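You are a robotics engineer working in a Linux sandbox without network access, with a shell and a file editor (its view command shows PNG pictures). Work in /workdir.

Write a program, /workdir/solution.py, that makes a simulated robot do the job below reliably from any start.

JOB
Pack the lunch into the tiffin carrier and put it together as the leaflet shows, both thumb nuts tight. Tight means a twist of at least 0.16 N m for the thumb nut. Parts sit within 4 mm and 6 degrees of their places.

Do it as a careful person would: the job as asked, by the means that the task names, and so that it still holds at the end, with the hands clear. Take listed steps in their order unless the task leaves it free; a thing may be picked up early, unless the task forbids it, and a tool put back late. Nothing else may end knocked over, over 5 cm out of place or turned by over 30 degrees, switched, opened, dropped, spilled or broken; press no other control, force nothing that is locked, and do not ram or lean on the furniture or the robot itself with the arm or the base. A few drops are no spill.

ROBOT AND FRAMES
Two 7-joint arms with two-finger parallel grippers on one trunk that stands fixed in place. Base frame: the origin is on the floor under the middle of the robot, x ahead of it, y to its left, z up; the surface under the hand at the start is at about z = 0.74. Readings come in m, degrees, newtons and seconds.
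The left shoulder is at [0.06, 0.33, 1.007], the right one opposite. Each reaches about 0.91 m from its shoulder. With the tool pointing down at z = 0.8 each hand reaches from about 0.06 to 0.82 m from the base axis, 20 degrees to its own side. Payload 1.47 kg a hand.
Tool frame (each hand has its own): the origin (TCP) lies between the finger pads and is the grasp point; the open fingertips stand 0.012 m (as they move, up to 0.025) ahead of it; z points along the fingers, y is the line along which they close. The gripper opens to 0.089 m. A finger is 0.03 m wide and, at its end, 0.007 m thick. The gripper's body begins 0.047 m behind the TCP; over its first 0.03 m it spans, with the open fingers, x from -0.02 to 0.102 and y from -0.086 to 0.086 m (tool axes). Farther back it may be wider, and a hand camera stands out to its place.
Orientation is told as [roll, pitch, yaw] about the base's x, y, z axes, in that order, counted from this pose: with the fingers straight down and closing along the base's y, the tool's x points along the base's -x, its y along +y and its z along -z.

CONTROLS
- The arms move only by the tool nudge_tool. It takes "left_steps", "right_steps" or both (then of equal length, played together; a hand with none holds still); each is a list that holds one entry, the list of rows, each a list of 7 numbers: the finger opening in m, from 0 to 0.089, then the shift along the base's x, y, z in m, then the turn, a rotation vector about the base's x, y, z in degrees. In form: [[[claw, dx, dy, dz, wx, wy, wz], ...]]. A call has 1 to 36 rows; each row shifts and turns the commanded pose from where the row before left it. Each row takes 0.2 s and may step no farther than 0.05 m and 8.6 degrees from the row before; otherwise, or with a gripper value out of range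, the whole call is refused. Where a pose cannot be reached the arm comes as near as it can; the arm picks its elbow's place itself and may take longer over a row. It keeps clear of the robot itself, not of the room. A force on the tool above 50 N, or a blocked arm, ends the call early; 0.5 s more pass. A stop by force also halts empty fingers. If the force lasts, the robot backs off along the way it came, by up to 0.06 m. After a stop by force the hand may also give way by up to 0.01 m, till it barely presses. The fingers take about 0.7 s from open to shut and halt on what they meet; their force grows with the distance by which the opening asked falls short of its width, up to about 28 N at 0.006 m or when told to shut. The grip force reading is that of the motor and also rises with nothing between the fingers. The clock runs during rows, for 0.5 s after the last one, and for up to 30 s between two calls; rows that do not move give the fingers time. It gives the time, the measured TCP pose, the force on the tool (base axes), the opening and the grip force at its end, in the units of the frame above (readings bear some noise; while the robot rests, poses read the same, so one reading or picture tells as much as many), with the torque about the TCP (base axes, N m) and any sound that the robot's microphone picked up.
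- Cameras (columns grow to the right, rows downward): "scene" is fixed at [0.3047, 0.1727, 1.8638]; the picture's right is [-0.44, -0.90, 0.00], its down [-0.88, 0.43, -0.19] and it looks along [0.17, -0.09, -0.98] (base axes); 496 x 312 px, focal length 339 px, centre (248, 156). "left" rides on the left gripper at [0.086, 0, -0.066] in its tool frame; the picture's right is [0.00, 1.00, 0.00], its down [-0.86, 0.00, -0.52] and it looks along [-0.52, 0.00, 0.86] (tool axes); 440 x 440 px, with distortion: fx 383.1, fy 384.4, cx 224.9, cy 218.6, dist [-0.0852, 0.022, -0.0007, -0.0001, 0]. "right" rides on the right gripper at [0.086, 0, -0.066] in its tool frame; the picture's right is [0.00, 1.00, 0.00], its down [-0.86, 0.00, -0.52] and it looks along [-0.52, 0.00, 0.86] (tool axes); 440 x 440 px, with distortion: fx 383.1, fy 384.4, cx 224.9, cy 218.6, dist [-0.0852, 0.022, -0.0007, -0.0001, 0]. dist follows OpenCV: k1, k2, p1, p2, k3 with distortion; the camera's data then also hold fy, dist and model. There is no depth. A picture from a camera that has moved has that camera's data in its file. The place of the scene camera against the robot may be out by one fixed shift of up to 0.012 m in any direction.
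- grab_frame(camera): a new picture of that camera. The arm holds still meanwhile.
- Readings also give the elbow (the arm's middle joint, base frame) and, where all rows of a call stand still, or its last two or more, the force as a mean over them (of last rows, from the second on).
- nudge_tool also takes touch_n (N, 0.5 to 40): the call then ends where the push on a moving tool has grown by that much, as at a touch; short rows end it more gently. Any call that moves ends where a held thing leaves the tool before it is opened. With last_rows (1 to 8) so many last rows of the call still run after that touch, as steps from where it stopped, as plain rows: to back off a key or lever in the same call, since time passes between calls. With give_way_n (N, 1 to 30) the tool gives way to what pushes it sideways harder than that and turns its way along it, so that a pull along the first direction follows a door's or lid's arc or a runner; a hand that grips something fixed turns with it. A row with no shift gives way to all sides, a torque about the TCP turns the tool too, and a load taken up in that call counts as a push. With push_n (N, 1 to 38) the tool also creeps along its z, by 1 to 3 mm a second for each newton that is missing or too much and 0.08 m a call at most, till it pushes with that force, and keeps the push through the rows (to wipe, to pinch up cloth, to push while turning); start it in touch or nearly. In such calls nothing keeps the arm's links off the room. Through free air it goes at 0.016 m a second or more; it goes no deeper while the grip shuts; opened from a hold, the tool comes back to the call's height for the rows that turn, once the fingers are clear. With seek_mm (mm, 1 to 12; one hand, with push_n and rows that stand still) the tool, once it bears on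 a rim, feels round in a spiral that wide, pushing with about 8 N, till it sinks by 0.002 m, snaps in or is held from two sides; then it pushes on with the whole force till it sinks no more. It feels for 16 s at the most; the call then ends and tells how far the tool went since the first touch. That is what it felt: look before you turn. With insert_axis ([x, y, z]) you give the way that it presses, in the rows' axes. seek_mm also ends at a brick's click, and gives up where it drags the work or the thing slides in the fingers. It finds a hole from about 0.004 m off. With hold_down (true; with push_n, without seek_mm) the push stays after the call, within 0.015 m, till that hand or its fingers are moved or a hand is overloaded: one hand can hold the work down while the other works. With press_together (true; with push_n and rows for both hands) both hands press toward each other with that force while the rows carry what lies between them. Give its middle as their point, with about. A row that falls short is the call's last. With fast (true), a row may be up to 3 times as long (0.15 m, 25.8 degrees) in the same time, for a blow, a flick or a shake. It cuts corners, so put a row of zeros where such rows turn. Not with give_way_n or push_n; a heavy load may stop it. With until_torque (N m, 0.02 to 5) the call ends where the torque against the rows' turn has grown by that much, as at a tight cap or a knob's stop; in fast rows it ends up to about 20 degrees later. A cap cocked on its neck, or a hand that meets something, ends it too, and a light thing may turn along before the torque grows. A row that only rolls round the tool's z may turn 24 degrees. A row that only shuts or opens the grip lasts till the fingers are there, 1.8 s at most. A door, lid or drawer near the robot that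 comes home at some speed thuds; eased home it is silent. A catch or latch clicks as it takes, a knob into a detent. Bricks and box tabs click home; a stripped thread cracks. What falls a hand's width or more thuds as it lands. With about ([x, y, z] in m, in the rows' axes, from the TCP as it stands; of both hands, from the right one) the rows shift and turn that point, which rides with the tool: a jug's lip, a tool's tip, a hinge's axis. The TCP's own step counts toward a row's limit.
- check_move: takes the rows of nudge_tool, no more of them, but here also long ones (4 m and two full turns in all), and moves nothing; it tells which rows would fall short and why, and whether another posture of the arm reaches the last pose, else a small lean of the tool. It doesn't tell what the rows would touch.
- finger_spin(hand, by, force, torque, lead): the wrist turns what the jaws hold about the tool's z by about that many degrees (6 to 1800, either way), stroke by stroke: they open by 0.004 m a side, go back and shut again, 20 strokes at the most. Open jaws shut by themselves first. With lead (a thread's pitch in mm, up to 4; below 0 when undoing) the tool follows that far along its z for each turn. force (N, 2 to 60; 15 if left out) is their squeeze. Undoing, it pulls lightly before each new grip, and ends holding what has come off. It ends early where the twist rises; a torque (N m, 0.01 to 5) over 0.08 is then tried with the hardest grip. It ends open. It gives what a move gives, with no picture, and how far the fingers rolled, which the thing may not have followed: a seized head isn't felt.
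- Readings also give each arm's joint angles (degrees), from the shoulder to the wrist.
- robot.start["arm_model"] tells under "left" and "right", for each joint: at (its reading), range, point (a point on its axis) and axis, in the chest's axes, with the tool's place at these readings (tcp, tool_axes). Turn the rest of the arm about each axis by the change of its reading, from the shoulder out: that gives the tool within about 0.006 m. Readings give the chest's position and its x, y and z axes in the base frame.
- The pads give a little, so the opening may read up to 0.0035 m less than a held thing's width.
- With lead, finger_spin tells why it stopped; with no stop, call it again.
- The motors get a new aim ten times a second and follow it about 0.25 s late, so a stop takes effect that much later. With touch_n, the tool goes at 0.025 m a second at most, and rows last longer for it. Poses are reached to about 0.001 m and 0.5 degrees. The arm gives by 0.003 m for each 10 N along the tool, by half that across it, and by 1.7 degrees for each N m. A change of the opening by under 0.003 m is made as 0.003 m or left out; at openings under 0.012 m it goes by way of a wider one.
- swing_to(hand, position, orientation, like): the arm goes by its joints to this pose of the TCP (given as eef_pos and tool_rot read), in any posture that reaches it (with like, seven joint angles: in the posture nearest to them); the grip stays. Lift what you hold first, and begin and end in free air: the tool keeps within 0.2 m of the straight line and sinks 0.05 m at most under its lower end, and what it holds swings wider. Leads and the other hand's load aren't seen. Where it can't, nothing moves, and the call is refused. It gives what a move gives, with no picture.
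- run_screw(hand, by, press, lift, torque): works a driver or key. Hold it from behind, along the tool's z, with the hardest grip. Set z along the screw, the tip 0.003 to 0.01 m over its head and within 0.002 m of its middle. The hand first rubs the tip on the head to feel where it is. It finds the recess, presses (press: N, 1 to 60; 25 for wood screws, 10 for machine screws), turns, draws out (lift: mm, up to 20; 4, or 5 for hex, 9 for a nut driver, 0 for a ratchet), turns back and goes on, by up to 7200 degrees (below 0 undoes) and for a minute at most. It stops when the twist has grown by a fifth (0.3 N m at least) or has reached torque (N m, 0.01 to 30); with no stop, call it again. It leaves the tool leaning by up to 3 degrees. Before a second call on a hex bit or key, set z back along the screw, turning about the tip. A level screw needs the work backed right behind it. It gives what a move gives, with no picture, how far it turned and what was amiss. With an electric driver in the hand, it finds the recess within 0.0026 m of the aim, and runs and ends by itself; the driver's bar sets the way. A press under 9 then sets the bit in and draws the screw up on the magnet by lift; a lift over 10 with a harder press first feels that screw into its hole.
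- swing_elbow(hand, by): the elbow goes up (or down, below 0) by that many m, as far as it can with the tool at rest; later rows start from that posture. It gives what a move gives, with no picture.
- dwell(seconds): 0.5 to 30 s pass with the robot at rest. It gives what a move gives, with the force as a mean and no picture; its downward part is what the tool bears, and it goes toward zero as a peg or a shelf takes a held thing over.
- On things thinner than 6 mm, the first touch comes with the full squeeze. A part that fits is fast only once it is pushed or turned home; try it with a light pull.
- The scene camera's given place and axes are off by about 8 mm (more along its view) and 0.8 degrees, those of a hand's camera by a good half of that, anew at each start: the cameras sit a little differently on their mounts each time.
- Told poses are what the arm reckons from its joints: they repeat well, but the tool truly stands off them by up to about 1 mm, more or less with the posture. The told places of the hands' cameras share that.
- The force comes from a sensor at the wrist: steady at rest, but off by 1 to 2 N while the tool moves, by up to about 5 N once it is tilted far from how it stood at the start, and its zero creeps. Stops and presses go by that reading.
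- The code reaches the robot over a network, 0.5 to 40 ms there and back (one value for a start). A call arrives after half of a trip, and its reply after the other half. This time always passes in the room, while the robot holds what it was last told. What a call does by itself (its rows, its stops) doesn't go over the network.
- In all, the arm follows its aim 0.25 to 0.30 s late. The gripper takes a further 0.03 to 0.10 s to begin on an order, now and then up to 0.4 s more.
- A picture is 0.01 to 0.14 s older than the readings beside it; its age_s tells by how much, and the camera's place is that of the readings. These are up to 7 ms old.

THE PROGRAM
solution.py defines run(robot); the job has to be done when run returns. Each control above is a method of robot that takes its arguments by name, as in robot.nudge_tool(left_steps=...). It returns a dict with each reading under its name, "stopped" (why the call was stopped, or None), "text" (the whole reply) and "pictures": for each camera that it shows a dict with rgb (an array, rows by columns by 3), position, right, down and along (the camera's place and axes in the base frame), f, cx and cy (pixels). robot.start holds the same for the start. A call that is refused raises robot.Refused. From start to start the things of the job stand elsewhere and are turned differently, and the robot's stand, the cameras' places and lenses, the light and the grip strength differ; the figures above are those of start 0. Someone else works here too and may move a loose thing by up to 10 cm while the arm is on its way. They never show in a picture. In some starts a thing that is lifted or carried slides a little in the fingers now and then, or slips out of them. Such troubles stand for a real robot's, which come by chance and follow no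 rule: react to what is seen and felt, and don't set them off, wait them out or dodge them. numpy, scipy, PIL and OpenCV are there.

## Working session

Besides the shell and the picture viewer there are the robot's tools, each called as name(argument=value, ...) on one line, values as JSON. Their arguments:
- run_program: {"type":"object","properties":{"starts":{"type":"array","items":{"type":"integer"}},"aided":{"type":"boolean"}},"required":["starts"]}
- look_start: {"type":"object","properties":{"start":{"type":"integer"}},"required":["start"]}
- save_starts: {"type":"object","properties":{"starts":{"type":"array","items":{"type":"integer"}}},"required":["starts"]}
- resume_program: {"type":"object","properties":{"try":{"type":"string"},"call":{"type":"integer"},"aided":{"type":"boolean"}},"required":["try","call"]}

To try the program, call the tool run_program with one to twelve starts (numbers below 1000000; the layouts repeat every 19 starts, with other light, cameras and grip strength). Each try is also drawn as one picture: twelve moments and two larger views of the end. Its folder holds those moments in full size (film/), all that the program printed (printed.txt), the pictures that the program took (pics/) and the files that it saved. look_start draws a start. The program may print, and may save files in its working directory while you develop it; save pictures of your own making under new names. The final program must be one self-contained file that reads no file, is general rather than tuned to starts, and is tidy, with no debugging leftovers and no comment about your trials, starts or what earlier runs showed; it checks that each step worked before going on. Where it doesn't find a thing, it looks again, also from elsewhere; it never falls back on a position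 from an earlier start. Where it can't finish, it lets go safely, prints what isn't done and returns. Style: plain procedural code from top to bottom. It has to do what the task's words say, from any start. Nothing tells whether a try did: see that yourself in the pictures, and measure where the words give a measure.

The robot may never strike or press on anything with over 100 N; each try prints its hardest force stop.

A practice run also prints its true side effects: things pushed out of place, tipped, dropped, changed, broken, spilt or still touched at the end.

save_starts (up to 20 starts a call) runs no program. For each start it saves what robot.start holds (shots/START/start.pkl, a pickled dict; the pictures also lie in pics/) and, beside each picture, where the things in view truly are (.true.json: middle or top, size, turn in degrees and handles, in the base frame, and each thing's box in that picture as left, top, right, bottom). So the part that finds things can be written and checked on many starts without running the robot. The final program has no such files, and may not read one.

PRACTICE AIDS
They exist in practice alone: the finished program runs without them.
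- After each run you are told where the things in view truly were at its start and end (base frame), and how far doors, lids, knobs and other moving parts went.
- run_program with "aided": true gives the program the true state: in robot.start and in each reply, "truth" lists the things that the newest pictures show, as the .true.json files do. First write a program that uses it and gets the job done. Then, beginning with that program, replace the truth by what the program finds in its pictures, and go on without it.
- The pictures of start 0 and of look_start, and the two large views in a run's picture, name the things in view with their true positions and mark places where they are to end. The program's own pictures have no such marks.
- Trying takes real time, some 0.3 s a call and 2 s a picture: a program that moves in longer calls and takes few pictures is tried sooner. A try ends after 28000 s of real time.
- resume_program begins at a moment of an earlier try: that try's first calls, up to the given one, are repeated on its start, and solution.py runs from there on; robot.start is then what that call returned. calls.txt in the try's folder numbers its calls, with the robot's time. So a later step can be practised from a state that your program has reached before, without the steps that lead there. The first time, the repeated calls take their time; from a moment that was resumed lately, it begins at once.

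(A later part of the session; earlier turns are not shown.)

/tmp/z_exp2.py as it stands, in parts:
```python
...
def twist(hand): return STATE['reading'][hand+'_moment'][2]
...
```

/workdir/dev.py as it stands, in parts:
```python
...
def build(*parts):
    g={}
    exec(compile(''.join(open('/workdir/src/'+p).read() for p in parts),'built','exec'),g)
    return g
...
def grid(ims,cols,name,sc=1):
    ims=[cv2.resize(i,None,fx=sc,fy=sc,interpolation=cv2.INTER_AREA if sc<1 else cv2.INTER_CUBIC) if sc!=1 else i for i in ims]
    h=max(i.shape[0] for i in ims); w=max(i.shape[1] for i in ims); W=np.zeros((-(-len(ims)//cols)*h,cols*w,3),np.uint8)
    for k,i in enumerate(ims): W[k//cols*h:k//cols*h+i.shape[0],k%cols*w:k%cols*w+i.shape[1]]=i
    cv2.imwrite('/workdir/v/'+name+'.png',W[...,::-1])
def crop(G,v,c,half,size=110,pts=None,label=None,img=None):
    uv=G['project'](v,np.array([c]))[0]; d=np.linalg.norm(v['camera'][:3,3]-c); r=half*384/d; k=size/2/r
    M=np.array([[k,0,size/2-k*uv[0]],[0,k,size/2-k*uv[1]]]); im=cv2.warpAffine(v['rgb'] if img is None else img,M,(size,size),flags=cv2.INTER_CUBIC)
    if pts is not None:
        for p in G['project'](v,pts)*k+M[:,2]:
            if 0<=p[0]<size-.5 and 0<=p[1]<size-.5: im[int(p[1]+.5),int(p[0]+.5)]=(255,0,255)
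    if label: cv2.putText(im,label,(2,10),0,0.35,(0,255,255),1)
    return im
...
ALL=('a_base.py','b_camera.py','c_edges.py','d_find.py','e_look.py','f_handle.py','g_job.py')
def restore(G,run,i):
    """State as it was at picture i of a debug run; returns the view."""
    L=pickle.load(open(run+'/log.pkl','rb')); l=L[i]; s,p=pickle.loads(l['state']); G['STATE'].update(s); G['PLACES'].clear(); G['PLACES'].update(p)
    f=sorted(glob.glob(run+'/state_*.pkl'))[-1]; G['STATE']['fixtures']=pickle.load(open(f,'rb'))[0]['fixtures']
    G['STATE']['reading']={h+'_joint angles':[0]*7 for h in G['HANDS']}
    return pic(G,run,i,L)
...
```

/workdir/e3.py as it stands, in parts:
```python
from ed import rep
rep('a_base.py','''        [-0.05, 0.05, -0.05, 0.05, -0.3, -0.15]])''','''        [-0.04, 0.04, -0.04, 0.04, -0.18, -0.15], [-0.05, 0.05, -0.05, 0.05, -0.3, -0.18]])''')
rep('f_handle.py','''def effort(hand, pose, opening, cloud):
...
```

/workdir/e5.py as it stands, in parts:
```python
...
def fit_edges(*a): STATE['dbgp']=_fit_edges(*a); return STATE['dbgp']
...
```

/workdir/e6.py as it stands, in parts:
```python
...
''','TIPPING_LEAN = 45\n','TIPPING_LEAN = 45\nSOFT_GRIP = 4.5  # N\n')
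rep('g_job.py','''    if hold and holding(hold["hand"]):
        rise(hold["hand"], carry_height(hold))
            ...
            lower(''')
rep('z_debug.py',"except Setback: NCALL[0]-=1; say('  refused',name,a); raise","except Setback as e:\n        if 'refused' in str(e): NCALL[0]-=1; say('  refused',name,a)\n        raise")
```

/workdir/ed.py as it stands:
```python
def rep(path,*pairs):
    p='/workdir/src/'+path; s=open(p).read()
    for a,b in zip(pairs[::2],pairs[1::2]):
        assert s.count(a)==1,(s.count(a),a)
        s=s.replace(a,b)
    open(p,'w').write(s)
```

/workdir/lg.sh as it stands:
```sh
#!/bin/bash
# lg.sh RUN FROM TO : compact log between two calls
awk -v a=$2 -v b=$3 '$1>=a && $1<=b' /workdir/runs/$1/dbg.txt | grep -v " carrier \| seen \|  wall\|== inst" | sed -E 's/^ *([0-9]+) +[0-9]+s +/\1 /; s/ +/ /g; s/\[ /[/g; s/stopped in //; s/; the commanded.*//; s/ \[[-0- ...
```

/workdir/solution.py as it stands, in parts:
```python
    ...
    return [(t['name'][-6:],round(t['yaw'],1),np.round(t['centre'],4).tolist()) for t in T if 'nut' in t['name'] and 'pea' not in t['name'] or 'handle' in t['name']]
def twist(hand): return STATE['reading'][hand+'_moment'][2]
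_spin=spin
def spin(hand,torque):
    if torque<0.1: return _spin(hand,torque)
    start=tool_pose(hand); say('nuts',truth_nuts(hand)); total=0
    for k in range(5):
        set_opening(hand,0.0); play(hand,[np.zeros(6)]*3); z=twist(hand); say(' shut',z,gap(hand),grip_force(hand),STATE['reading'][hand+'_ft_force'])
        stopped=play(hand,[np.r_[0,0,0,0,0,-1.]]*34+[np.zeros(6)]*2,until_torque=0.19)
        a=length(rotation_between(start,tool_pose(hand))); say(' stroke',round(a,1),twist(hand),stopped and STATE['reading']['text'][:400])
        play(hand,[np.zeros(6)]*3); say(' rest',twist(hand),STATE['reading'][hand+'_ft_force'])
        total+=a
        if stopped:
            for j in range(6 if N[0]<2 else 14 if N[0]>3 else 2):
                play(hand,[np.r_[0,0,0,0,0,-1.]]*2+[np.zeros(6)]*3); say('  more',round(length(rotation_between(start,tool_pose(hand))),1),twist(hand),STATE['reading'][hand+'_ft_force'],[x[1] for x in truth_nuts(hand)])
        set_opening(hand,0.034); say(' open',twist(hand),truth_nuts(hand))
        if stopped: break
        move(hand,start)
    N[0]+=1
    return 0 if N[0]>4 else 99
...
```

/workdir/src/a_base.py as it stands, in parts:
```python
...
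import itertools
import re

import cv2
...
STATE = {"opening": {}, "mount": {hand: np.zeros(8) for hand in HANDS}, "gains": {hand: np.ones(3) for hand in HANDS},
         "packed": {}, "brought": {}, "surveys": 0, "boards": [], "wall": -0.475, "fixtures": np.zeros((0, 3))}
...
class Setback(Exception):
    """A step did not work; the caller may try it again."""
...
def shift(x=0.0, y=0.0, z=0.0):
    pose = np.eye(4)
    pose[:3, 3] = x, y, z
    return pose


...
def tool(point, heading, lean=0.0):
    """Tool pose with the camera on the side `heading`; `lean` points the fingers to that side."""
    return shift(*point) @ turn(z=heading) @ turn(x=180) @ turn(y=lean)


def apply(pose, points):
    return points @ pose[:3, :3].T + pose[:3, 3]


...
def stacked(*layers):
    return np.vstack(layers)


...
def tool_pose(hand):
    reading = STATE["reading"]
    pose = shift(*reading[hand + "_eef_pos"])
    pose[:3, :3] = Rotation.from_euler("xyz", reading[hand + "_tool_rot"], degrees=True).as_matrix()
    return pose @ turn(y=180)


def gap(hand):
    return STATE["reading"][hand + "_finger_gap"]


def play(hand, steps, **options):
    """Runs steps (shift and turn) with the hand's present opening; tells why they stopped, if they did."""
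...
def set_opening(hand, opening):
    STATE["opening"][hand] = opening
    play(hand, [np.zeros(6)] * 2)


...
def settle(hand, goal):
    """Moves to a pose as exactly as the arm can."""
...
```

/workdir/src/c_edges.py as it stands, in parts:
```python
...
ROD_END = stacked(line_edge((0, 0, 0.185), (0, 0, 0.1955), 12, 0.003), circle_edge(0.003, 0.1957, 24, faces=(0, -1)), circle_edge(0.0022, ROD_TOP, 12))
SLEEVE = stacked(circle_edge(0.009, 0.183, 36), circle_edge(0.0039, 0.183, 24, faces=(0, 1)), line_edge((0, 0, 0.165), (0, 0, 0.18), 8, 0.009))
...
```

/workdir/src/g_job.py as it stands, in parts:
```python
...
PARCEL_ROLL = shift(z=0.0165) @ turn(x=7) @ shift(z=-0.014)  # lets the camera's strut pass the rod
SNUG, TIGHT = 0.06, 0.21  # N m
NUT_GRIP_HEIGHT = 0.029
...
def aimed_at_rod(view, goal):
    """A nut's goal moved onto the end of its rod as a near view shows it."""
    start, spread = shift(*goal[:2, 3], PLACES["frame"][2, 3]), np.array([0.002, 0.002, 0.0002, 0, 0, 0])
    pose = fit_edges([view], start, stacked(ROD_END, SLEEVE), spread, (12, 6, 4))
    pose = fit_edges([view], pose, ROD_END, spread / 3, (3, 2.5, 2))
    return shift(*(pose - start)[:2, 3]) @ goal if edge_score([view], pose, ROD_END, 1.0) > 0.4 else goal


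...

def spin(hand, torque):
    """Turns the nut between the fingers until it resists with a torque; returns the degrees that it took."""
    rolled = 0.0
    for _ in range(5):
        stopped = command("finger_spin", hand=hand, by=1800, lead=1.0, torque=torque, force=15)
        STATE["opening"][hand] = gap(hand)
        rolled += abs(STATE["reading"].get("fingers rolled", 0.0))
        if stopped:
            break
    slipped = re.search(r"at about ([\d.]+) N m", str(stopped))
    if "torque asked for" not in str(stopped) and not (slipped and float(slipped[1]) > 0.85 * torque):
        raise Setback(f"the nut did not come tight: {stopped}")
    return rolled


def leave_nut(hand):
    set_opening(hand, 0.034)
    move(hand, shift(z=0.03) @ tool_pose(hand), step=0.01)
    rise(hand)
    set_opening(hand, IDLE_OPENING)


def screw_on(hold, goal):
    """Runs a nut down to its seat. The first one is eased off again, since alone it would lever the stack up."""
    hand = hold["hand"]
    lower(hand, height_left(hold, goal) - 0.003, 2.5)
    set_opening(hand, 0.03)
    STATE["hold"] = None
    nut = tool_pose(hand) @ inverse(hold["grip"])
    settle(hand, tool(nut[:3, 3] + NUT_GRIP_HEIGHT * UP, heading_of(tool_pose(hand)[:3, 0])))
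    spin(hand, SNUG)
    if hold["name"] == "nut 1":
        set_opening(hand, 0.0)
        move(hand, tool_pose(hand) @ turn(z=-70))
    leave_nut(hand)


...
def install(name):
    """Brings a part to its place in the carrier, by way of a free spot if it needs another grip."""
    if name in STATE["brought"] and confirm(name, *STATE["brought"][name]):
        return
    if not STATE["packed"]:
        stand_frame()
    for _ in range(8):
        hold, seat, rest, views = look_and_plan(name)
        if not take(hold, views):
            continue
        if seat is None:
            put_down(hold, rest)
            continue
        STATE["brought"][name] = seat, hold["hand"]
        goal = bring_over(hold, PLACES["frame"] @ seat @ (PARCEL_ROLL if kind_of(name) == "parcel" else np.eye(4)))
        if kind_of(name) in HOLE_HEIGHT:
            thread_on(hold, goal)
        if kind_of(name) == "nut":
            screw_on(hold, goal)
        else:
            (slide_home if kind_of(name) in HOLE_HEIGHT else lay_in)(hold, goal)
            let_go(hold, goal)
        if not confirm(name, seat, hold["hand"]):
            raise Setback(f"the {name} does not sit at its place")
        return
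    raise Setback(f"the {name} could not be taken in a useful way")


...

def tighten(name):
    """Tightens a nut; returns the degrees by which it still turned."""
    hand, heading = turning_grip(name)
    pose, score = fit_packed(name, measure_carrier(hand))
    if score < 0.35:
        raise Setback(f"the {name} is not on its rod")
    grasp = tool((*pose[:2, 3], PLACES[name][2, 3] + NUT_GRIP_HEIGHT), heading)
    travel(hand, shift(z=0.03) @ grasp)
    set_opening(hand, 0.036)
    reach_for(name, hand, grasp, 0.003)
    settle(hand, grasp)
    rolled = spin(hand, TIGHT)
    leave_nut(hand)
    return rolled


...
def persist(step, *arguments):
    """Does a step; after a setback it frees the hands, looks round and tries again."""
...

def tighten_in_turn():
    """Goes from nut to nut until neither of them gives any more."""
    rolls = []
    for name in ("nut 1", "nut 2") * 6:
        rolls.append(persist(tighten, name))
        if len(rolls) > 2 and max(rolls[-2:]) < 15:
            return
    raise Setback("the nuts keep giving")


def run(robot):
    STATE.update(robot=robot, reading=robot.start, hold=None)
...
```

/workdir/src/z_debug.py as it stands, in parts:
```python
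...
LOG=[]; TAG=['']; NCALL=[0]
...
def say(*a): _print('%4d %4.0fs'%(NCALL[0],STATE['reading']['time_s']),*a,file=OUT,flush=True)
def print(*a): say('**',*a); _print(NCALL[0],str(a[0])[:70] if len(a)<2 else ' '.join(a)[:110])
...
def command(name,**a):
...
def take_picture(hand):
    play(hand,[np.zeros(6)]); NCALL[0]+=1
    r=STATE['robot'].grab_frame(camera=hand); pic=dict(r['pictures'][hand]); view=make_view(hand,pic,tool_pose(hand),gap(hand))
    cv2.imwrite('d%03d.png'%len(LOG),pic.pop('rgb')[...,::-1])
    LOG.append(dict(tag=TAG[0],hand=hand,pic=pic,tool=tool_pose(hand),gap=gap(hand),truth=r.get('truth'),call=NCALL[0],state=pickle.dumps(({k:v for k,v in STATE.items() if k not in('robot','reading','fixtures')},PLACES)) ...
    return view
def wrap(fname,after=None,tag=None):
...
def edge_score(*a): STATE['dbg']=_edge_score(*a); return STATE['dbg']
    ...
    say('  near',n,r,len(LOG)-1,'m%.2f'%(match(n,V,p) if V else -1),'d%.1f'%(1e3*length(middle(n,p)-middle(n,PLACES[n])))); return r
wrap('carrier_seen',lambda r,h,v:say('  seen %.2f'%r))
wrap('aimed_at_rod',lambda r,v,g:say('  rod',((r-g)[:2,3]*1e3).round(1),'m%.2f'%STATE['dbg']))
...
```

```bash
cd /workdir && grep "^ *[0-9]* [0-9]*s" runs/030_start5/dbg.txt | grep -v " carrier " | awk '$1>=241' | cut -c1-170 | sed 's/time_s.*//'; ls runs/030_start5 | grep -v "^d[0-9]"; cat runs/030_start5/printed.txt | head -20
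```

```text
 241 2010s  shut 0.07 0.0239 23.4 [1.5, -0.2, 0.9]
 242 2011s   stop nudge_tool stopped in row 3 (right hand): the torque grew by the amount asked; the commanded pose is now the measured one
 242 2011s  stroke 0.6 -0.07 
 243 2012s  rest -0.1 [0.9, 0.4, 0.3]
 246 2014s   more 2.0 0.0 [1.3, 0.8, 0.3] [104.0, 81.0, 174.0]
 249 2017s   more 4.3 0.07 [0.9, 1.0, 0.4] [104.0, 81.0, 174.0]
 252 2019s   more 6.1 0.06 [1.1, 1.0, 0.2] [104.0, 81.0, 174.0]
 255 2021s   more 8.3 0.1 [0.9, 0.9, 0.6] [104.0, 81.0, 174.0]
 258 2024s   more 10.2 0.0 [0.8, 1.0, 0.4] [104.0, 81.0, 174.0]
 261 2026s   more 12.3 -0.01 [0.9, 1.1, 0.3] [104.0, 81.0, 174.0]
 264 2028s   more 14.4 -0.08 [0.7, 1.1, 0.4] [104.0, 81.0, 174.0]
 267 2031s   more 16.3 0.0 [0.7, 1.3, 0.5] [104.0, 81.0, 174.0]
 270 2033s   more 18.5 -0.07 [1.0, 1.1, 0.3] [104.0, 81.0, 174.0]
 273 2035s   more 20.1 0.07 [0.8, 0.8, 0.2] [104.0, 81.0, 174.0]
 276 2038s   more 22.1 0.15 [1.0, 0.6, 0.3] [104.0, 81.0, 174.0]
 279 2040s   more 24.2 0.14 [1.0, 0.7, 0.2] [104.0, 81.0, 173.0]
 282 2042s   more 25.8 0.2 [1.0, 0.4, 0.5] [104.0, 81.0, 173.0]
 285 2045s   more 28.0 0.2 [1.0, 0.9, 0.6] [104.0, 80.0, 173.0]
 288 2047s  open -0.02 [('handle', 104.0, [0.494, 0.054, 0.921]), ('mb nut', 80.0, [0.475, 0.128, 0.93]), ('mb nut', 173.0, [0.513, -0.021, 0.93])]
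 292 2052s == tighten('nut 2',)
 316 2080s nuts [('handle', 104.0, [0.494, 0.054, 0.921]), ('mb nut', 80.0, [0.475, 0.128, 0.93]), ('mb nut', 173.0, [0.513, -0.021, 0.93])]
 318 2082s  shut 0.09 0.0236 22.8 [0.3, -0.3, 0.1]
 319 2083s   stop nudge_tool stopped in row 3 (left hand): the torque grew by the amount asked; the commanded pose is now the measured one
 319 2083s  stroke 0.5 -0.04 
 320 2084s  rest -0.03 [0.0, -0.1, 0.5]
 323 2086s   more 2.3 0.13 [0.2, -0.4, 0.3] [104.0, 80.0, 173.0]
 326 2089s   more 4.0 0.15 [0.2, -0.4, 0.2] [104.0, 80.0, 173.0]
 329 2091s   more 6.2 0.19 [0.4, -0.5, 0.1] [104.0, 80.0, 173.0]
 332 2094s   more 8.2 0.19 [0.4, -0.4, 0.2] [104.0, 80.0, 173.0]
 335 2096s   more 10.1 0.1 [0.3, -0.4, 0.2] [104.0, 80.0, 173.0]
 338 2098s   more 12.2 0.11 [0.3, -0.3, 0.2] [104.0, 79.0, 173.0]
 341 2101s   more 14.2 0.1 [0.3, -0.1, 0.3] [104.0, 79.0, 173.0]
 344 2103s   more 16.1 0.08 [0.5, -0.2, 0.2] [104.0, 79.0, 173.0]
 347 2105s   more 18.2 0.06 [0.5, -0.3, 0.2] [104.0, 79.0, 173.0]
 350 2108s   more 20.3 0.08 [0.3, -0.3, -0.1] [104.0, 79.0, 173.0]
 353 2110s   more 22.5 0.03 [0.6, -0.4, 0.1] [104.0, 79.0, 173.0]
 356 2112s   more 24.1 0.04 [0.1, -0.3, 0.5] [104.0, 79.0, 173.0]
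 359 2115s   more 26.1 0.19 [0.0, -0.3, 0.3] [104.0, 79.0, 173.0]
 362 2117s   more 28.3 0.19 [-0.2, -0.2, 0.5] [104.0, 79.0, 173.0]
 365 2119s  open 0.02 [('handle', 104.0, [0.494, 0.054, 0.921]), ('mb nut', 79.0, [0.475, 0.128, 0.93]), ('mb nut', 173.0, [0.513, -0.021, 0.93])]
 374 2130s == end 1353 s real, 6 s cpu
calls.txt
dbg.txt
film
film.png
log.pkl
pics
printed.txt
solution.py
state_0002.pkl
state_0074.pkl
state_0127.pkl
state_0174.pkl
state_0215.pkl
state_0292.pkl
state_0374.pkl
369 The carrier is packed and both nuts are tight.
```

```bash
cd /workdir && cat ed.py
python - <<'EOF'
from ed import rep
rep('g_job.py','''SNUG, TIGHT = 0.06, 0.21  # N m''','''SNUG, TIGHT, FIRM = 0.06, 0.18, 0.23  # N m''',
'''def spin(hand, torque):
    """Turns the nut between the fingers until it resists with a torque; returns the degrees that it took."""
    rolled = 0.0
    for _ in range(5):
        stopped = command("finger_spin", hand=hand, by=1800, lead=1.0, torque=torque, force=15)
        STATE["opening"][hand] = gap(hand)
        rolled += abs(STATE["reading"].get("fingers rolled", 0.0))
        if stopped:
            break
    slipped = re.search(r"at about ([\\d.]+) N m", str(stopped))
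    if "torque asked for" not in str(stopped) and not (slipped and float(slipped[1]) > 0.85 * torque):
        raise Setback(f"the nut did not come tight: {stopped}")
    return rolled
''','''def run_down(hand):
    """Spins the nut between the fingers until it is snug."""
    for _ in range(5):
        stopped = command("finger_spin", hand=hand, by=1800, lead=1.0, torque=SNUG, force=15)
        STATE["opening"][hand] = gap(hand)
        if stopped:
            break
    if "torque asked for" not in str(stopped):
        raise Setback(f"the nut did not come snug: {stopped}")
''',
'''    spin(hand, SNUG)
''','''    run_down(hand)
''',
'''def tighten(name):
    """Tightens a nut; returns the degrees by which it still turned."""
''','''def twist(hand):
    return STATE["reading"][hand + "_moment"][2]


def stroke(hand):
    """Turns the nut between the open fingers on in short steps; returns the greatest twist that it withstood at rest."""
    start, zero, twists = tool_pose(hand), twist(hand), [0.0]
    set_opening(hand, 0.0)
    while len(twists) <= 20 and twists[-1] < FIRM:
        play(hand, [np.r_[0, 0, 0, 0, 0, -2.5], np.zeros(6), np.zeros(6)])
        twists.append(twist(hand) - zero)
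    set_opening(hand, 0.034)
    settle(hand, start)
    return max(twists)


def tighten(name):
''',
'''    rolled = spin(hand, TIGHT)
    leave_nut(hand)
    return rolled
''','''    for _ in range(8):
        withstood = stroke(hand)
        if withstood >= TIGHT:
            leave_nut(hand)
            return
        if withstood < SNUG:
            run_down(hand)
            settle(hand, tool(tool_pose(hand)[:3, 3], heading))
    raise Setback(f"the {name} withstands only {withstood:.2f} N m")
''',
'''def tighten_in_turn():
    """Goes from nut to nut until neither of them gives any more."""
    rolls = []
    for name in ("nut 1", "nut 2") * 6:
        rolls.append(persist(tighten, name))
        if len(rolls) > 2 and max(rolls[-2:]) < 15:
            return
    raise Setback("the nuts keep giving")


''','',
'''        tighten_in_turn()
''','''        for name in ("nut 1", "nut 2") * 2:
            persist(tighten, name)
''')
rep('a_base.py','import re\n','')
rep('z_debug.py','''wrap('carrier_seen',''','''def nut_angles(hand):
    take_picture(hand); T={t['name']+str(round(t['centre'][1],1)):t for t in LOG[-1]['truth'] or [] if t['name'] in('thumb nut','carrying handle')}
    f=[t['yaw'] for t in T.values() if 'handle' in t['name']]
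    return [round((t['yaw']-f[0])%360) for t in sorted(T.values(),key=lambda t:t['centre'][1]) if 'nut' in t['name']]+f if f else ''
wrap('stroke',lambda r,h:say('  stroke',h,'%.2f'%r,nut_angles(h)))
wrap('carrier_seen',''')
EOF
grep -n "re\.\(search\|match\)" src/[a-g]_*.py; grep -h "take.*nut" runs/029_*/dbg.txt | sed 's/.*gap//' | tr '\n' ';'; ./lg.sh 029_start8 1330 1720
```

```text
def rep(path,*pairs):
    p='/workdir/src/'+path; s=open(p).read()
    for a,b in zip(pairs[::2],pairs[1::2]):
        assert s.count(a)==1,(s.count(a),a)
        s=s.replace(a,b)
    open(p,'w').write(s)
 0.0231 27.8; 0.024 28.0; 0.0236 24.9; 0.0232 24.9; 0.0236 24.5; 0.0235 22.0; 0.0233 22.3; 0.0233 22.1; 0.0235 22.1; 0.0239 23.2; 0.0239 23.2; 0.0232 22.6; 0.0236 22.8; 0.024 28.7; 0.024 27.8; 0.024 27.6; 0.024 27.6; 0.024 28.3; 0.024 27.7; 0.024 27.5; 0.0237 28.1; 0.0231 27.9;1333 take right handle fit True c0.07 at [0.615 -0.08 0.788] err [0.2 -0.2 0. ] y-0.0 t0/0 gap 0.0156 28.1
1336 held 261 moved [-0.8 -0.2 -0.7] [0. 0.3 -0.1] m0.88 [0.6 -0.6 -0.8] y-0.3 t0/0
1346 lower 10.5 left 0.7 z 1.0146
1349 lower 51.5 left 2.2 z 0.9653
1363 confirm handle m0.74 fit [0. -0.6 -0. ] 1 t0 seat [0.2 -0.3 0. ] y-0.8 t0/0
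1378 look right nut 1 at [0.357 -0.286 0.747] err [0.4 0.1 0. ] y0.0 t0/0
1386 near nut 1 True 271 m0.93 d0.2
1394 take right nut 1 move True c0.59 at [0.357 -0.286 0.747] err [0.2 -0.1 0. ] y0.0 t0/0 gap 0.024 28.7
1398 held 272 moved [0.8 0.2 0.2] [0.1 -0.8 -0. ] m0.80 [0.3 -0. 0.2] y0.0 t1/0
1408 lower 28.0 left 3.0 z 0.7795
1415 put nut 1 [0.496 -0.046 0.75 ]
1430 look right nut 1 at [0.495 -0.046 0.757] err [0.4 0.1 0. ] y0.0 t0/0
1438 near nut 1 True 279 m0.90 d0.9
1452 take right nut 1 fit True c0.00 at [0.495 -0.046 0.757] err [0.3 -0.1 0. ] y0.0 t0/0 gap 0.024 27.8
1455 held 280 moved [0.3 0.6 0.3] [0.1 -0.9 0. ] m0.94 [0.5 0.3 -0.2] y0.0 t1/0
1455 rod [4.4 3.5] m0.50
1461 lower 10.5 left 5.7 z 0.9658
1464 held 281 moved [0.1 -0.2 0. ] [0.1 -0.1 -0. ] m0.94 [0.8 0.3 0.6] y0.0 t0/1
1474 lower 10.5 left 5.2 z 0.9659
1477 held 282 moved [-0. 0.4 0.1] [0.1 0.1 -0. ] m0.94 [0.6 -0.1 -0.2] y0.0 t0/1
1487 lower 10.5 left 6.0 z 0.9658
1490 held 283 moved [0. -0.3 0.2] [0.1 -0. -0. ] m0.96 [0.9 -0.1 0.7] y0.0 t0/2
1500 lower 10.5 left 5.7 z 0.9658
1503 held 284 moved [0.1 0.2 -0.1] [0.1 0. -0. ] m0.96 [0.7 -0.4 0.8] y0.0 t0/2
1513 lower 10.5 left 6.2 z 0.9658
1516 held 285 moved [-0.1 -0.3 -0.1] [-0.1 0.2 -0. ] m0.94 [0.5 -0.5 0. ] y0.0 t0/2
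1526 lower 10.5 left 6.3 z 0.9659
1529 held 286 moved [-0. 0.1 0.2] [-0. -0. 0.] m0.94 [0.7 0.1 0.1] y0.0 t0/1
1539 lower 10.5 left 6.0 z 0.9657
1542 held 287 moved [0.1 0.2 -0.3] [0. 0.1 -0. ] m0.96 [-0. 0. -0.2] y0.0 t0/2
1552 lower 10.5 left 5.9 z 0.9655
1555 held 288 moved [-0.2 -0.1 0.3] [0. -0. -0.] m0.88 [0.1 0.1 0.6] y0.0 t0/1
1565 lower 10.5 left 5.9 z 0.9656
1568 held 289 moved [-0.1 0.2 -0.1] [-0.1 0.2 -0. ] m0.94 [-0.1 -0.2 0.5] y0.0 t0/1
1572 lower 10.5 left 5.9 z 0.9658
1575 held 290 moved [0.1 0.1 -0.2] [-0.1 0.2 -0. ] m0.96 [0.1 -0.2 -0.1] y0.0 t0/2
1585 lower 10.5 left 5.3 z 0.9651
1588 held 291 moved [-0.1 -0.5 0. ] [0. 0. -0.] m0.90 [0.1 0.3 0.3] y0.0 t0/1
1598 lower 10.5 left 5.7 z 0.9657
1601 held 292 moved [0.1 0. -0.1] [-0.1 0.1 -0. ] m0.92 [0.3 -0.7 0.8] y0.0 t0/2
1611 lower 10.5 left 6.0 z 0.9657
1614 held 293 moved [-0.1 0.3 0.1] [0. -0.2 0. ] m0.93 [0.2 0.1 0.5] y0.0 t0/1
1614 ** Setback: the nut 1 does not go onto the rods.
1619 held 294 moved [0.1 -0.4 -0. ] [-0.1 -0. 0. ] m0.94 [0.5 -0.5 0.5] y0.0 t0/1
1629 lower 28.0 left 2.9 z 0.7796
1636 put nut 1 [0.496 -0.046 0.75 ]
1690 confirm nut 1 m0.24 fit [-1.8 -0.4 -1.9] 0 t11 seat [13.4 126.1 173. ] y0.0 t0/0
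1705 look right nut 1 at [0.496 -0.045 0.757] err [0.7 -0.3 0. ] y0.0 t0/0
1713 near nut 1 True 317 m0.93 d0.9
```

```bash
cd /workdir && grep -h "  rod" runs/029_*/dbg.txt runs/02[0-8]_*/dbg.txt | sed 's/.*rod//' | tr '\n' ';'; grep " carrier " runs/029_start8/dbg.txt | awk '$1>1340 && $1<1730' | cut -c1-150
cat > t20.py <<'EOF'
from dev import *
G=build(*ALL); globals().update({k:G[k] for k in 'shift turn stacked ROD_END SLEEVE apply inverse fit_edges edge_score'.split()})
run='runs/029_start8'; ims=[]
for i in (280,318):
    v=restore(G,run,i); F=G['PLACES']['frame']; seat=G['STATE']['brought']['nut 1'][0]; goal=F@seat
    start=shift(*goal[:2,3],F[2,3]); g=G['aimed_at_rod'](v,goal); print((g-goal)[:2,3]*1e3,[ (t['name'],t['centre'],t['yaw']) for t in v['truth'] if 'handle' in t['name']], F[:3,3])
    for P in (start,shift(*(g-goal)[:2,3])@start):
        pts=apply(P,G['visible_edges'](v,P,stacked(ROD_END,SLEEVE))[0]); ims.append(crop(G,v,apply(start,np.array([0,0,0.188])),0.03,300,pts))
grid(ims,4,'a')
EOF
python t20.py
```

```text
 [-0.5  0.2] m0.68; [-1.4  0.4] m0.92; [1.  0.5] m0.69; [1.2 0.3] m0.83; [-0.8 -0.1] m0.73; [0.8 0.9] m0.77; [0.  0.3] m0.56; [-0.3 -0. ] m0.60; [4.4 3.5] m0.50; [ 0.2 -0.1] m0.54; [2.3 2.5] m0.48; [-0.8 -0.1] m0.67; [1.7 0.5] m0.75; [ 0.7 -0.4] m0.71; [ 0.8 -0.2] m0.73; [ 0.6 -0. ] m0.81; [-0.6 -0.3] m0.83; [2.1 0.5] m0.71; [-0.4  0.3] m0.74;1363 1747s carrier right 265 [0.4652 0.1447 0.74  ] 124.19 m0.49/0.50  [0.2 0.7 0.2] y-0.8 t0/0
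1372 1756s carrier right 268 [0.4649 0.1446 0.74  ] 124.50 m0.47/0.46  [-0.1  0.6  0.2] y-0.5 t0/0
1424 1823s carrier right 276 [0.4652 0.1446 0.74  ] 124.37 m0.46/0.48  [0.2 0.6 0.2] y-0.6 t0/0
1690 2083s carrier right 311 [0.465  0.1447 0.74  ] 124.29 m0.39/0.18  [0.  0.7 0.2] y-0.7 t0/0
1699 2093s carrier right 314 [0.4651 0.1447 0.74  ] 124.46 m0.50/0.44  [0.1 0.7 0.2] y-0.5 t0/0
[4.41930557 3.50407276] [('carrying handle', [0.465, 0.145, 0.921], 125.0)] [0.46516066 0.14462315 0.74      ]
[ 0.18262656 -0.1211455 ] [('carrying handle', [0.465, 0.145, 0.921], 125.0)] [0.46509368 0.14473044 0.74      ]
```

View /workdir/v/a.png

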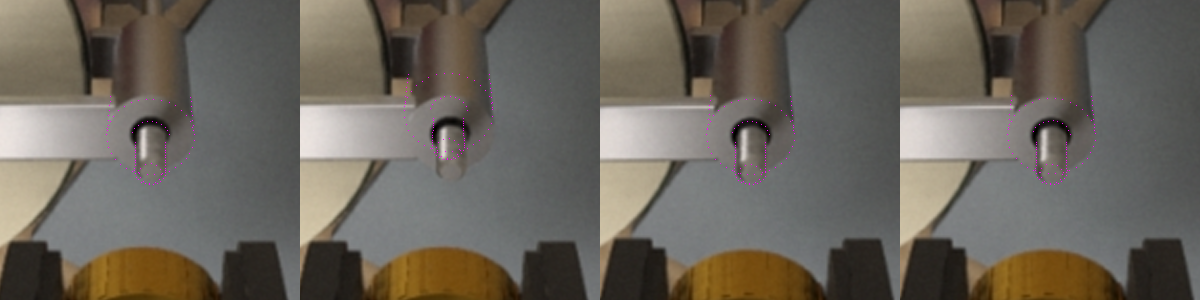

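```bash
cd /workdir && cat > t20.py <<'EOF'
from dev import *
import re
G=build(*ALL); globals().update({k:G[k] for k in 'shift turn stacked ROD_END SLEEVE apply inverse fit_edges edge_score'.split()})
ims=[]; B=stacked(ROD_END,SLEEVE)
for run in sorted(glob.glob('runs/02[0-9]_*')):
    if not os.path.exists(run+'/dbg.txt'): continue
    txt=open(run+'/dbg.txt').read()
    for m in re.finditer(r'held (\d+) moved[^\n]*\n[^\n]*seen[^\n]*\n[^\n]* rod [^\n]*\n[^\n]*left (\S+)',txt):
        i=int(m[1]); v=restore(G,run,i); F=G['PLACES']['frame']; n=v['tag'][5:]; seat=G['STATE']['brought'][n][0]; goal=F@seat
        start=shift(*goal[:2,3],F[2,3]); sp=np.array([0.002, 0.002, 0.0002, 0, 0, 0]); out=[]
        P=[start]
        for spans in ((12,6,4),(6,4),):
            p=fit_edges([v],start,B,sp,spans); P.append(fit_edges([v],p,ROD_END,sp/3,(3,2.5,2)))
        print(run[5:],i,n,'left',m[2],' | '.join('%s %.2f %.2f'%(((p-start)[:2,3]*1e3).round(1),edge_score([v],p,ROD_END,1.),edge_score([v],p,B,2.)) for p in P))
        if np.linalg.norm((P[1]-P[2])[:2,3])>4e-4 or np.linalg.norm((P[1]-P[0])[:2,3])>15e-4:
            ims+=[crop(G,v,apply(start,np.array([0,0,0.188])),0.022,200,apply(p,G['visible_edges'](v,p,B)[0]),'%s %d'%(run[5:],i)) for p in P]
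grid(ims,6,'a')
EOF
python t20.py
```

```text
022_start3 16 nut 2 left -0.3 [0. 0.] 0.23 0.52 | [ 0.8 -0.2] 0.73 0.64 | [ 0.8 -0.2] 0.73 0.64
023_start12 412 nut 1 left -0.5 [0. 0.] 0.52 0.77 | [ 0.6 -0. ] 0.81 0.88 | [ 0.6 -0. ] 0.81 0.88
023_start12 480 nut 2 left -0.4 [0. 0.] 0.25 0.87 | [-0.6 -0.3] 0.83 0.84 | [-0.6 -0.3] 0.83 0.84
028_start11 85 nut 1 left -0.2 [0. 0.] 0.10 0.45 | [2.1 0.5] 0.71 0.76 | [2.  0.5] 0.71 0.76
028_start11 96 nut 2 left -0.2 [0. 0.] 0.44 0.82 | [-0.4  0.3] 0.74 0.88 | [-0.4  0.3] 0.74 0.88
029_start10 160 nut 1 left 0.1 [0. 0.] 0.66 0.86 | [-0.5  0.2] 0.68 0.82 | [-0.5  0.2] 0.68 0.82
029_start10 171 nut 2 left 3.5 [0. 0.] 0.42 0.60 | [-1.4  0.4] 0.92 0.87 | [-1.4  0.4] 0.92 0.87
029_start2 152 nut 1 left -0.4 [0. 0.] 0.62 0.68 | [1.  0.5] 0.69 0.78 | [1.  0.4] 0.69 0.78
029_start2 171 nut 2 left 0.3 [0. 0.] 0.19 0.53 | [1.2 0.3] 0.83 0.71 | [1.2 0.3] 0.83 0.71
029_start4 195 nut 1 left -0.9 [0. 0.] 0.35 0.77 | [-0.8 -0.1] 0.73 0.86 | [-0.8 -0.1] 0.73 0.86
029_start4 206 nut 2 left 0.2 [0. 0.] 0.38 0.71 | [0.8 0.9] 0.77 0.85 | [0.8 0.9] 0.77 0.85
029_start5 160 nut 1 left 3.9 [0. 0.] 0.56 0.56 | [0.  0.3] 0.56 0.58 | [0.  0.3] 0.56 0.58
029_start5 183 nut 2 left -0.3 [0. 0.] 0.60 0.79 | [-0.3 -0. ] 0.60 0.86 | [-0.3 -0. ] 0.60 0.86
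029_start8 280 nut 1 left 5.7 [0. 0.] 0.56 0.52 | [4.4 3.5] 0.50 0.55 | [0.3 0.1] 0.58 0.65
029_start8 318 nut 1 left 0.1 [0. 0.] 0.56 0.60 | [ 0.2 -0.1] 0.54 0.63 | [ 0.2 -0.1] 0.54 0.63
029_start8 377 nut 2 left 1.4 [0. 0.] 0.29 0.78 | [2.3 2.5] 0.48 0.60 | [-0.8 -0.4] 0.71 0.82
029_start8 401 nut 2 left -0.2 [0. 0.] 0.56 0.83 | [-0.8 -0.1] 0.67 0.85 | [-0.8 -0.1] 0.67 0.85
029_start9 175 nut 1 left -0.4 [0. 0.] 0.08 0.64 | [1.7 0.5] 0.75 0.83 | [1.7 0.5] 0.75 0.83
029_start9 186 nut 2 left 0.4 [0. 0.] 0.40 0.72 | [ 0.7 -0.4] 0.71 0.85 | [ 0.7 -0.4] 0.71 0.85
```

View /workdir/v/a.png

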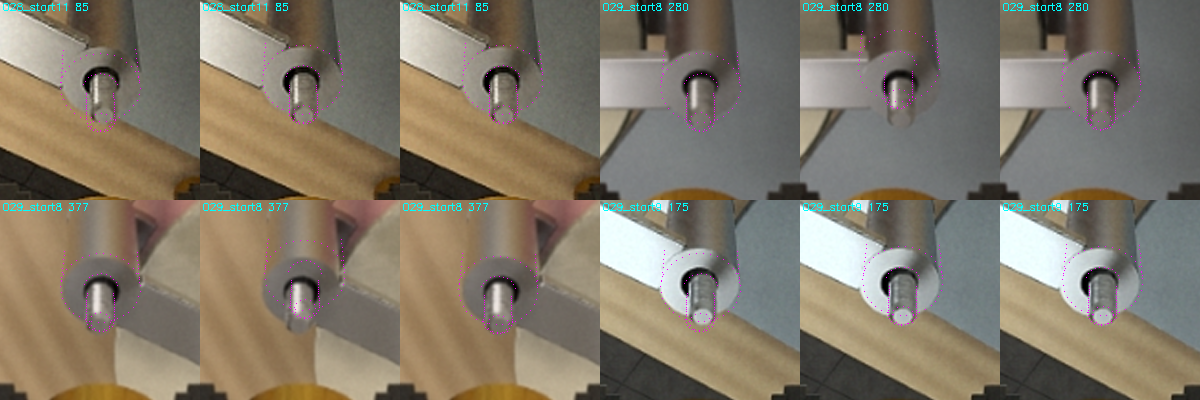

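```bash
cd /workdir && python - <<'EOF'
from ed import rep
rep('g_job.py','stacked(ROD_END, SLEEVE), spread, (12, 6, 4))','stacked(ROD_END, SLEEVE), spread, (6, 4))')
EOF
./lg.sh 029_start8 1740 2200 | cut -c1-130; cat t_reg.py
```

```text
1740 lower 10.5 left 0.1 z 0.9596
1741 lower 5.0 left 2.9 z 0.9575
1751 spin 0.06 1060.0 7 [0.5071, 0.0785, 0.9559]
1752 spin 0.06 890.0 6 [0.5084, 0.0789, 0.9535]
1753 stop finger_spin the twist at the wrist rose to the torque asked for
1753 spin 0.06 196.0 4 [0.5081, 0.0789, 0.9525]
1768 confirm nut 1 m0.87 fit [0.1 0.2 -0. ] -2 t1 seat [-0.4 -0.5 -0. ] y0.0 t0/0
1783 look right nut 2 at [0.349 0.197 0.747] err [0.3 0.2 0. ] y0.0 t0/0
1791 near nut 2 True 328 m0.82 d0.2
1805 take right nut 2 move True c0.57 at [0.349 0.197 0.747] err [0.4 0.1 0. ] y0.0 t0/0 gap 0.024 27.6
1806 ** Setback: the nut 2 slipped out of the fingers.
1851 survey nut 2 [-1. -0. 0.] 0 180
1866 look right nut 2 at [0.822 -0.35 0.747] err [-1.4 -0.3 0. ] y0.0 t0/180
1874 near nut 2 True 348 m0.57 d3.7
1888 take right nut 2 move True c0.64 at [0.822 -0.35 0.747] err [-1.4 -0.3 0. ] y0.0 t0/180 gap 0.024 28.3
1892 held 349 moved [1.5 -0.3 -3.8] [0.2 -2.1 0.1] m0.77 [-0.2 -0.1 -4. ] y0.0 t2/180
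1902 lower 28.0 left 0.5 z 0.7819
1909 put nut 2 [0.496 -0.046 0.75 ]
1924 look right nut 2 at [0.496 -0.047 0.753] y-0 t1
1932 near nut 2 True 356 m0.68 d0.4
1938 ** Setback: the nut 2 slipped out of the fingers.
1986 survey nut 2 [1. 0. 0.] 0 180
2001 look right nut 2 at [0.495 -0.046 0.753] err [0.1 -0.5 -4.4] y0.0 t1/180
2009 near nut 2 True 376 m0.71 d0.3
2023 take right nut 2 fit True c0.12 at [0.495 -0.046 0.753] err [0. -0.4 -4.3] y0.0 t1/180 gap 0.024 27.7
2026 held 377 moved [0.3 -0.9 0.5] [-0.1 -0.8 0. ] m0.61 [0.4 -0.1 -4. ] y0.0 t1/179
2026 rod [2.3 2.5] m0.48
2036 lower 10.5 left 1.4 z 0.9638
2037 lower 6.7 left 6.7 z 0.9638
2047 stop finger_spin the jaws are shut, and hold nothing
2047 spin 0.06 0.0 0 [0.4241, 0.2093, 0.962]
2047 ** Setback: the nut did not come tight: the jaws are shut, and hold nothing.
2093 survey nut 2 [0. 0. 0.] 0 180
2102 confirm nut 2 m0.18 fit [-0.6 -1.9 -0.4] 0 t5 seat [-84.9 127.8 -0. ] y0.0 t0/0
2118 look left nut 2 at [0.551 0.339 0.753] err [-0.1 0. -4.4] y0.0 t1/180
2126 near nut 2 True 400 m0.81 d0.8
2140 take left nut 2 fit True c0.12 at [0.551 0.339 0.753] err [-0.1 -0.2 -3.8] y0.0 t1/180 gap 0.024 27.5
2143 held 401 moved [1. -0.7 1.1] [-0. -0.4 0. ] m0.59 [1. -0.6 -2.8] y0.0 t1/179
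2143 rod [-0.8 -0.1] m0.67
2153 lower 10.5 left -0.2 z 0.9611
2154 lower 5.0 left -0.0 z 0.9561
2164 spin 0.06 1050.0 7 [0.4203, 0.2061, 0.9502]
2165 stop finger_spin the twist at the wrist rose to the torque asked for
2165 spin 0.06 840.0 7 [0.42, 0.2048, 0.9473]
2178 confirm nut 2 m0.78 fit [-0.4 1.3 -3.6] -1 t1 seat [-0.7 -0.8 -1. ] y0.0 t0/180
2178 ** Setback: the nut 2 does not sit at its place.
"""Regression of near looks against the truth: python t_reg.py [name filter] [srcdir]"""
from dev import *
import dev
flt=sys.argv[1] if len(sys.argv)>1 else ''
G={}; d=sys.argv[2] if len(sys.argv)>2 else 'src'; exec(''.join(open(d+'/'+p).read() for p in ALL[:5]),G); globals().update({k:v for k,v in G.items() if not k.startswith('__') and k not in('grid',)})
R={}
for run in sorted(glob.glob('runs/01[67]_*')+glob.glob('runs/02[3-9]_*')+glob.glob('runs/0[3-9]?_*')):
    if not os.path.exists(run+'/log.pkl'): continue
    L=pickle.load(open(run+'/log.pkl','rb')); seen=[]
    for i,l in enumerate(L):
        if not l['truth'] or not l['tag'].startswith('look '+flt) and not (l['tag'].startswith('look') and flt in l['tag']) or (i+1<len(L) and L[i+1]['tag']==l['tag']): continue
        n=l['tag'][5:]; idx=[j for j in (i-2,i-1,i) if L[j]['tag']==l['tag']][-3 if n=='frame' else -2:]
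        s,p=pickle.loads(l['state']); STATE.update(s); PLACES.clear(); PLACES.update(p); c=middle(n,p[n])
        T=[t for j in idx for t in L[j]['truth'] if NAMES.get(t['name'])==sort_of(n)]
        if not T: continue
        t=min(T,key=lambda t:length(c-t['centre'])); key=(n,tuple(t['centre']))
        if length(c-t['centre'])>.05 or seen.count(key)>=2: continue
        seen.append(key); V=[pic(G,run,j,L) for j in idx]
        ok=locate(n,V,area_round(c,.14),ground_height(c[None])[0]); P=PLACES[n]; e=(middle(n,P)-t['centre'])*1e3
        y=0 if kind_of(n) in ROUND or t['tilt']>45 else (heading_of(P[:3,0])-t['yaw']+90)%180-90
        m=match(n,prepared(n,V,c),P); dt=abs(tilt_of(P)-t['tilt'])
        if kind_of(n)=='parcel': dt=min(dt,abs(180-tilt_of(P)-t['tilt']))
        R.setdefault(kind_of(n),[]).append((length(e[:2]),abs(y),m))
        if not ok or length(e)>3 or abs(y)>4 or dt>8: print(run[5:],i,n,ok,e.round(1),'y%.0f t%.0f/%d m%.2f'%(y,tilt_of(P),t['tilt'],m),flush=True)
for k,r in R.items(): r=np.array(r); print(k,len(r),'xy',np.percentile(r[:,0],[50,95]).round(1),'yaw',np.percentile(r[:,1],[50,95]).round(1),'m',np.percentile(r[:,2],[0,5,50]).round(2))
```

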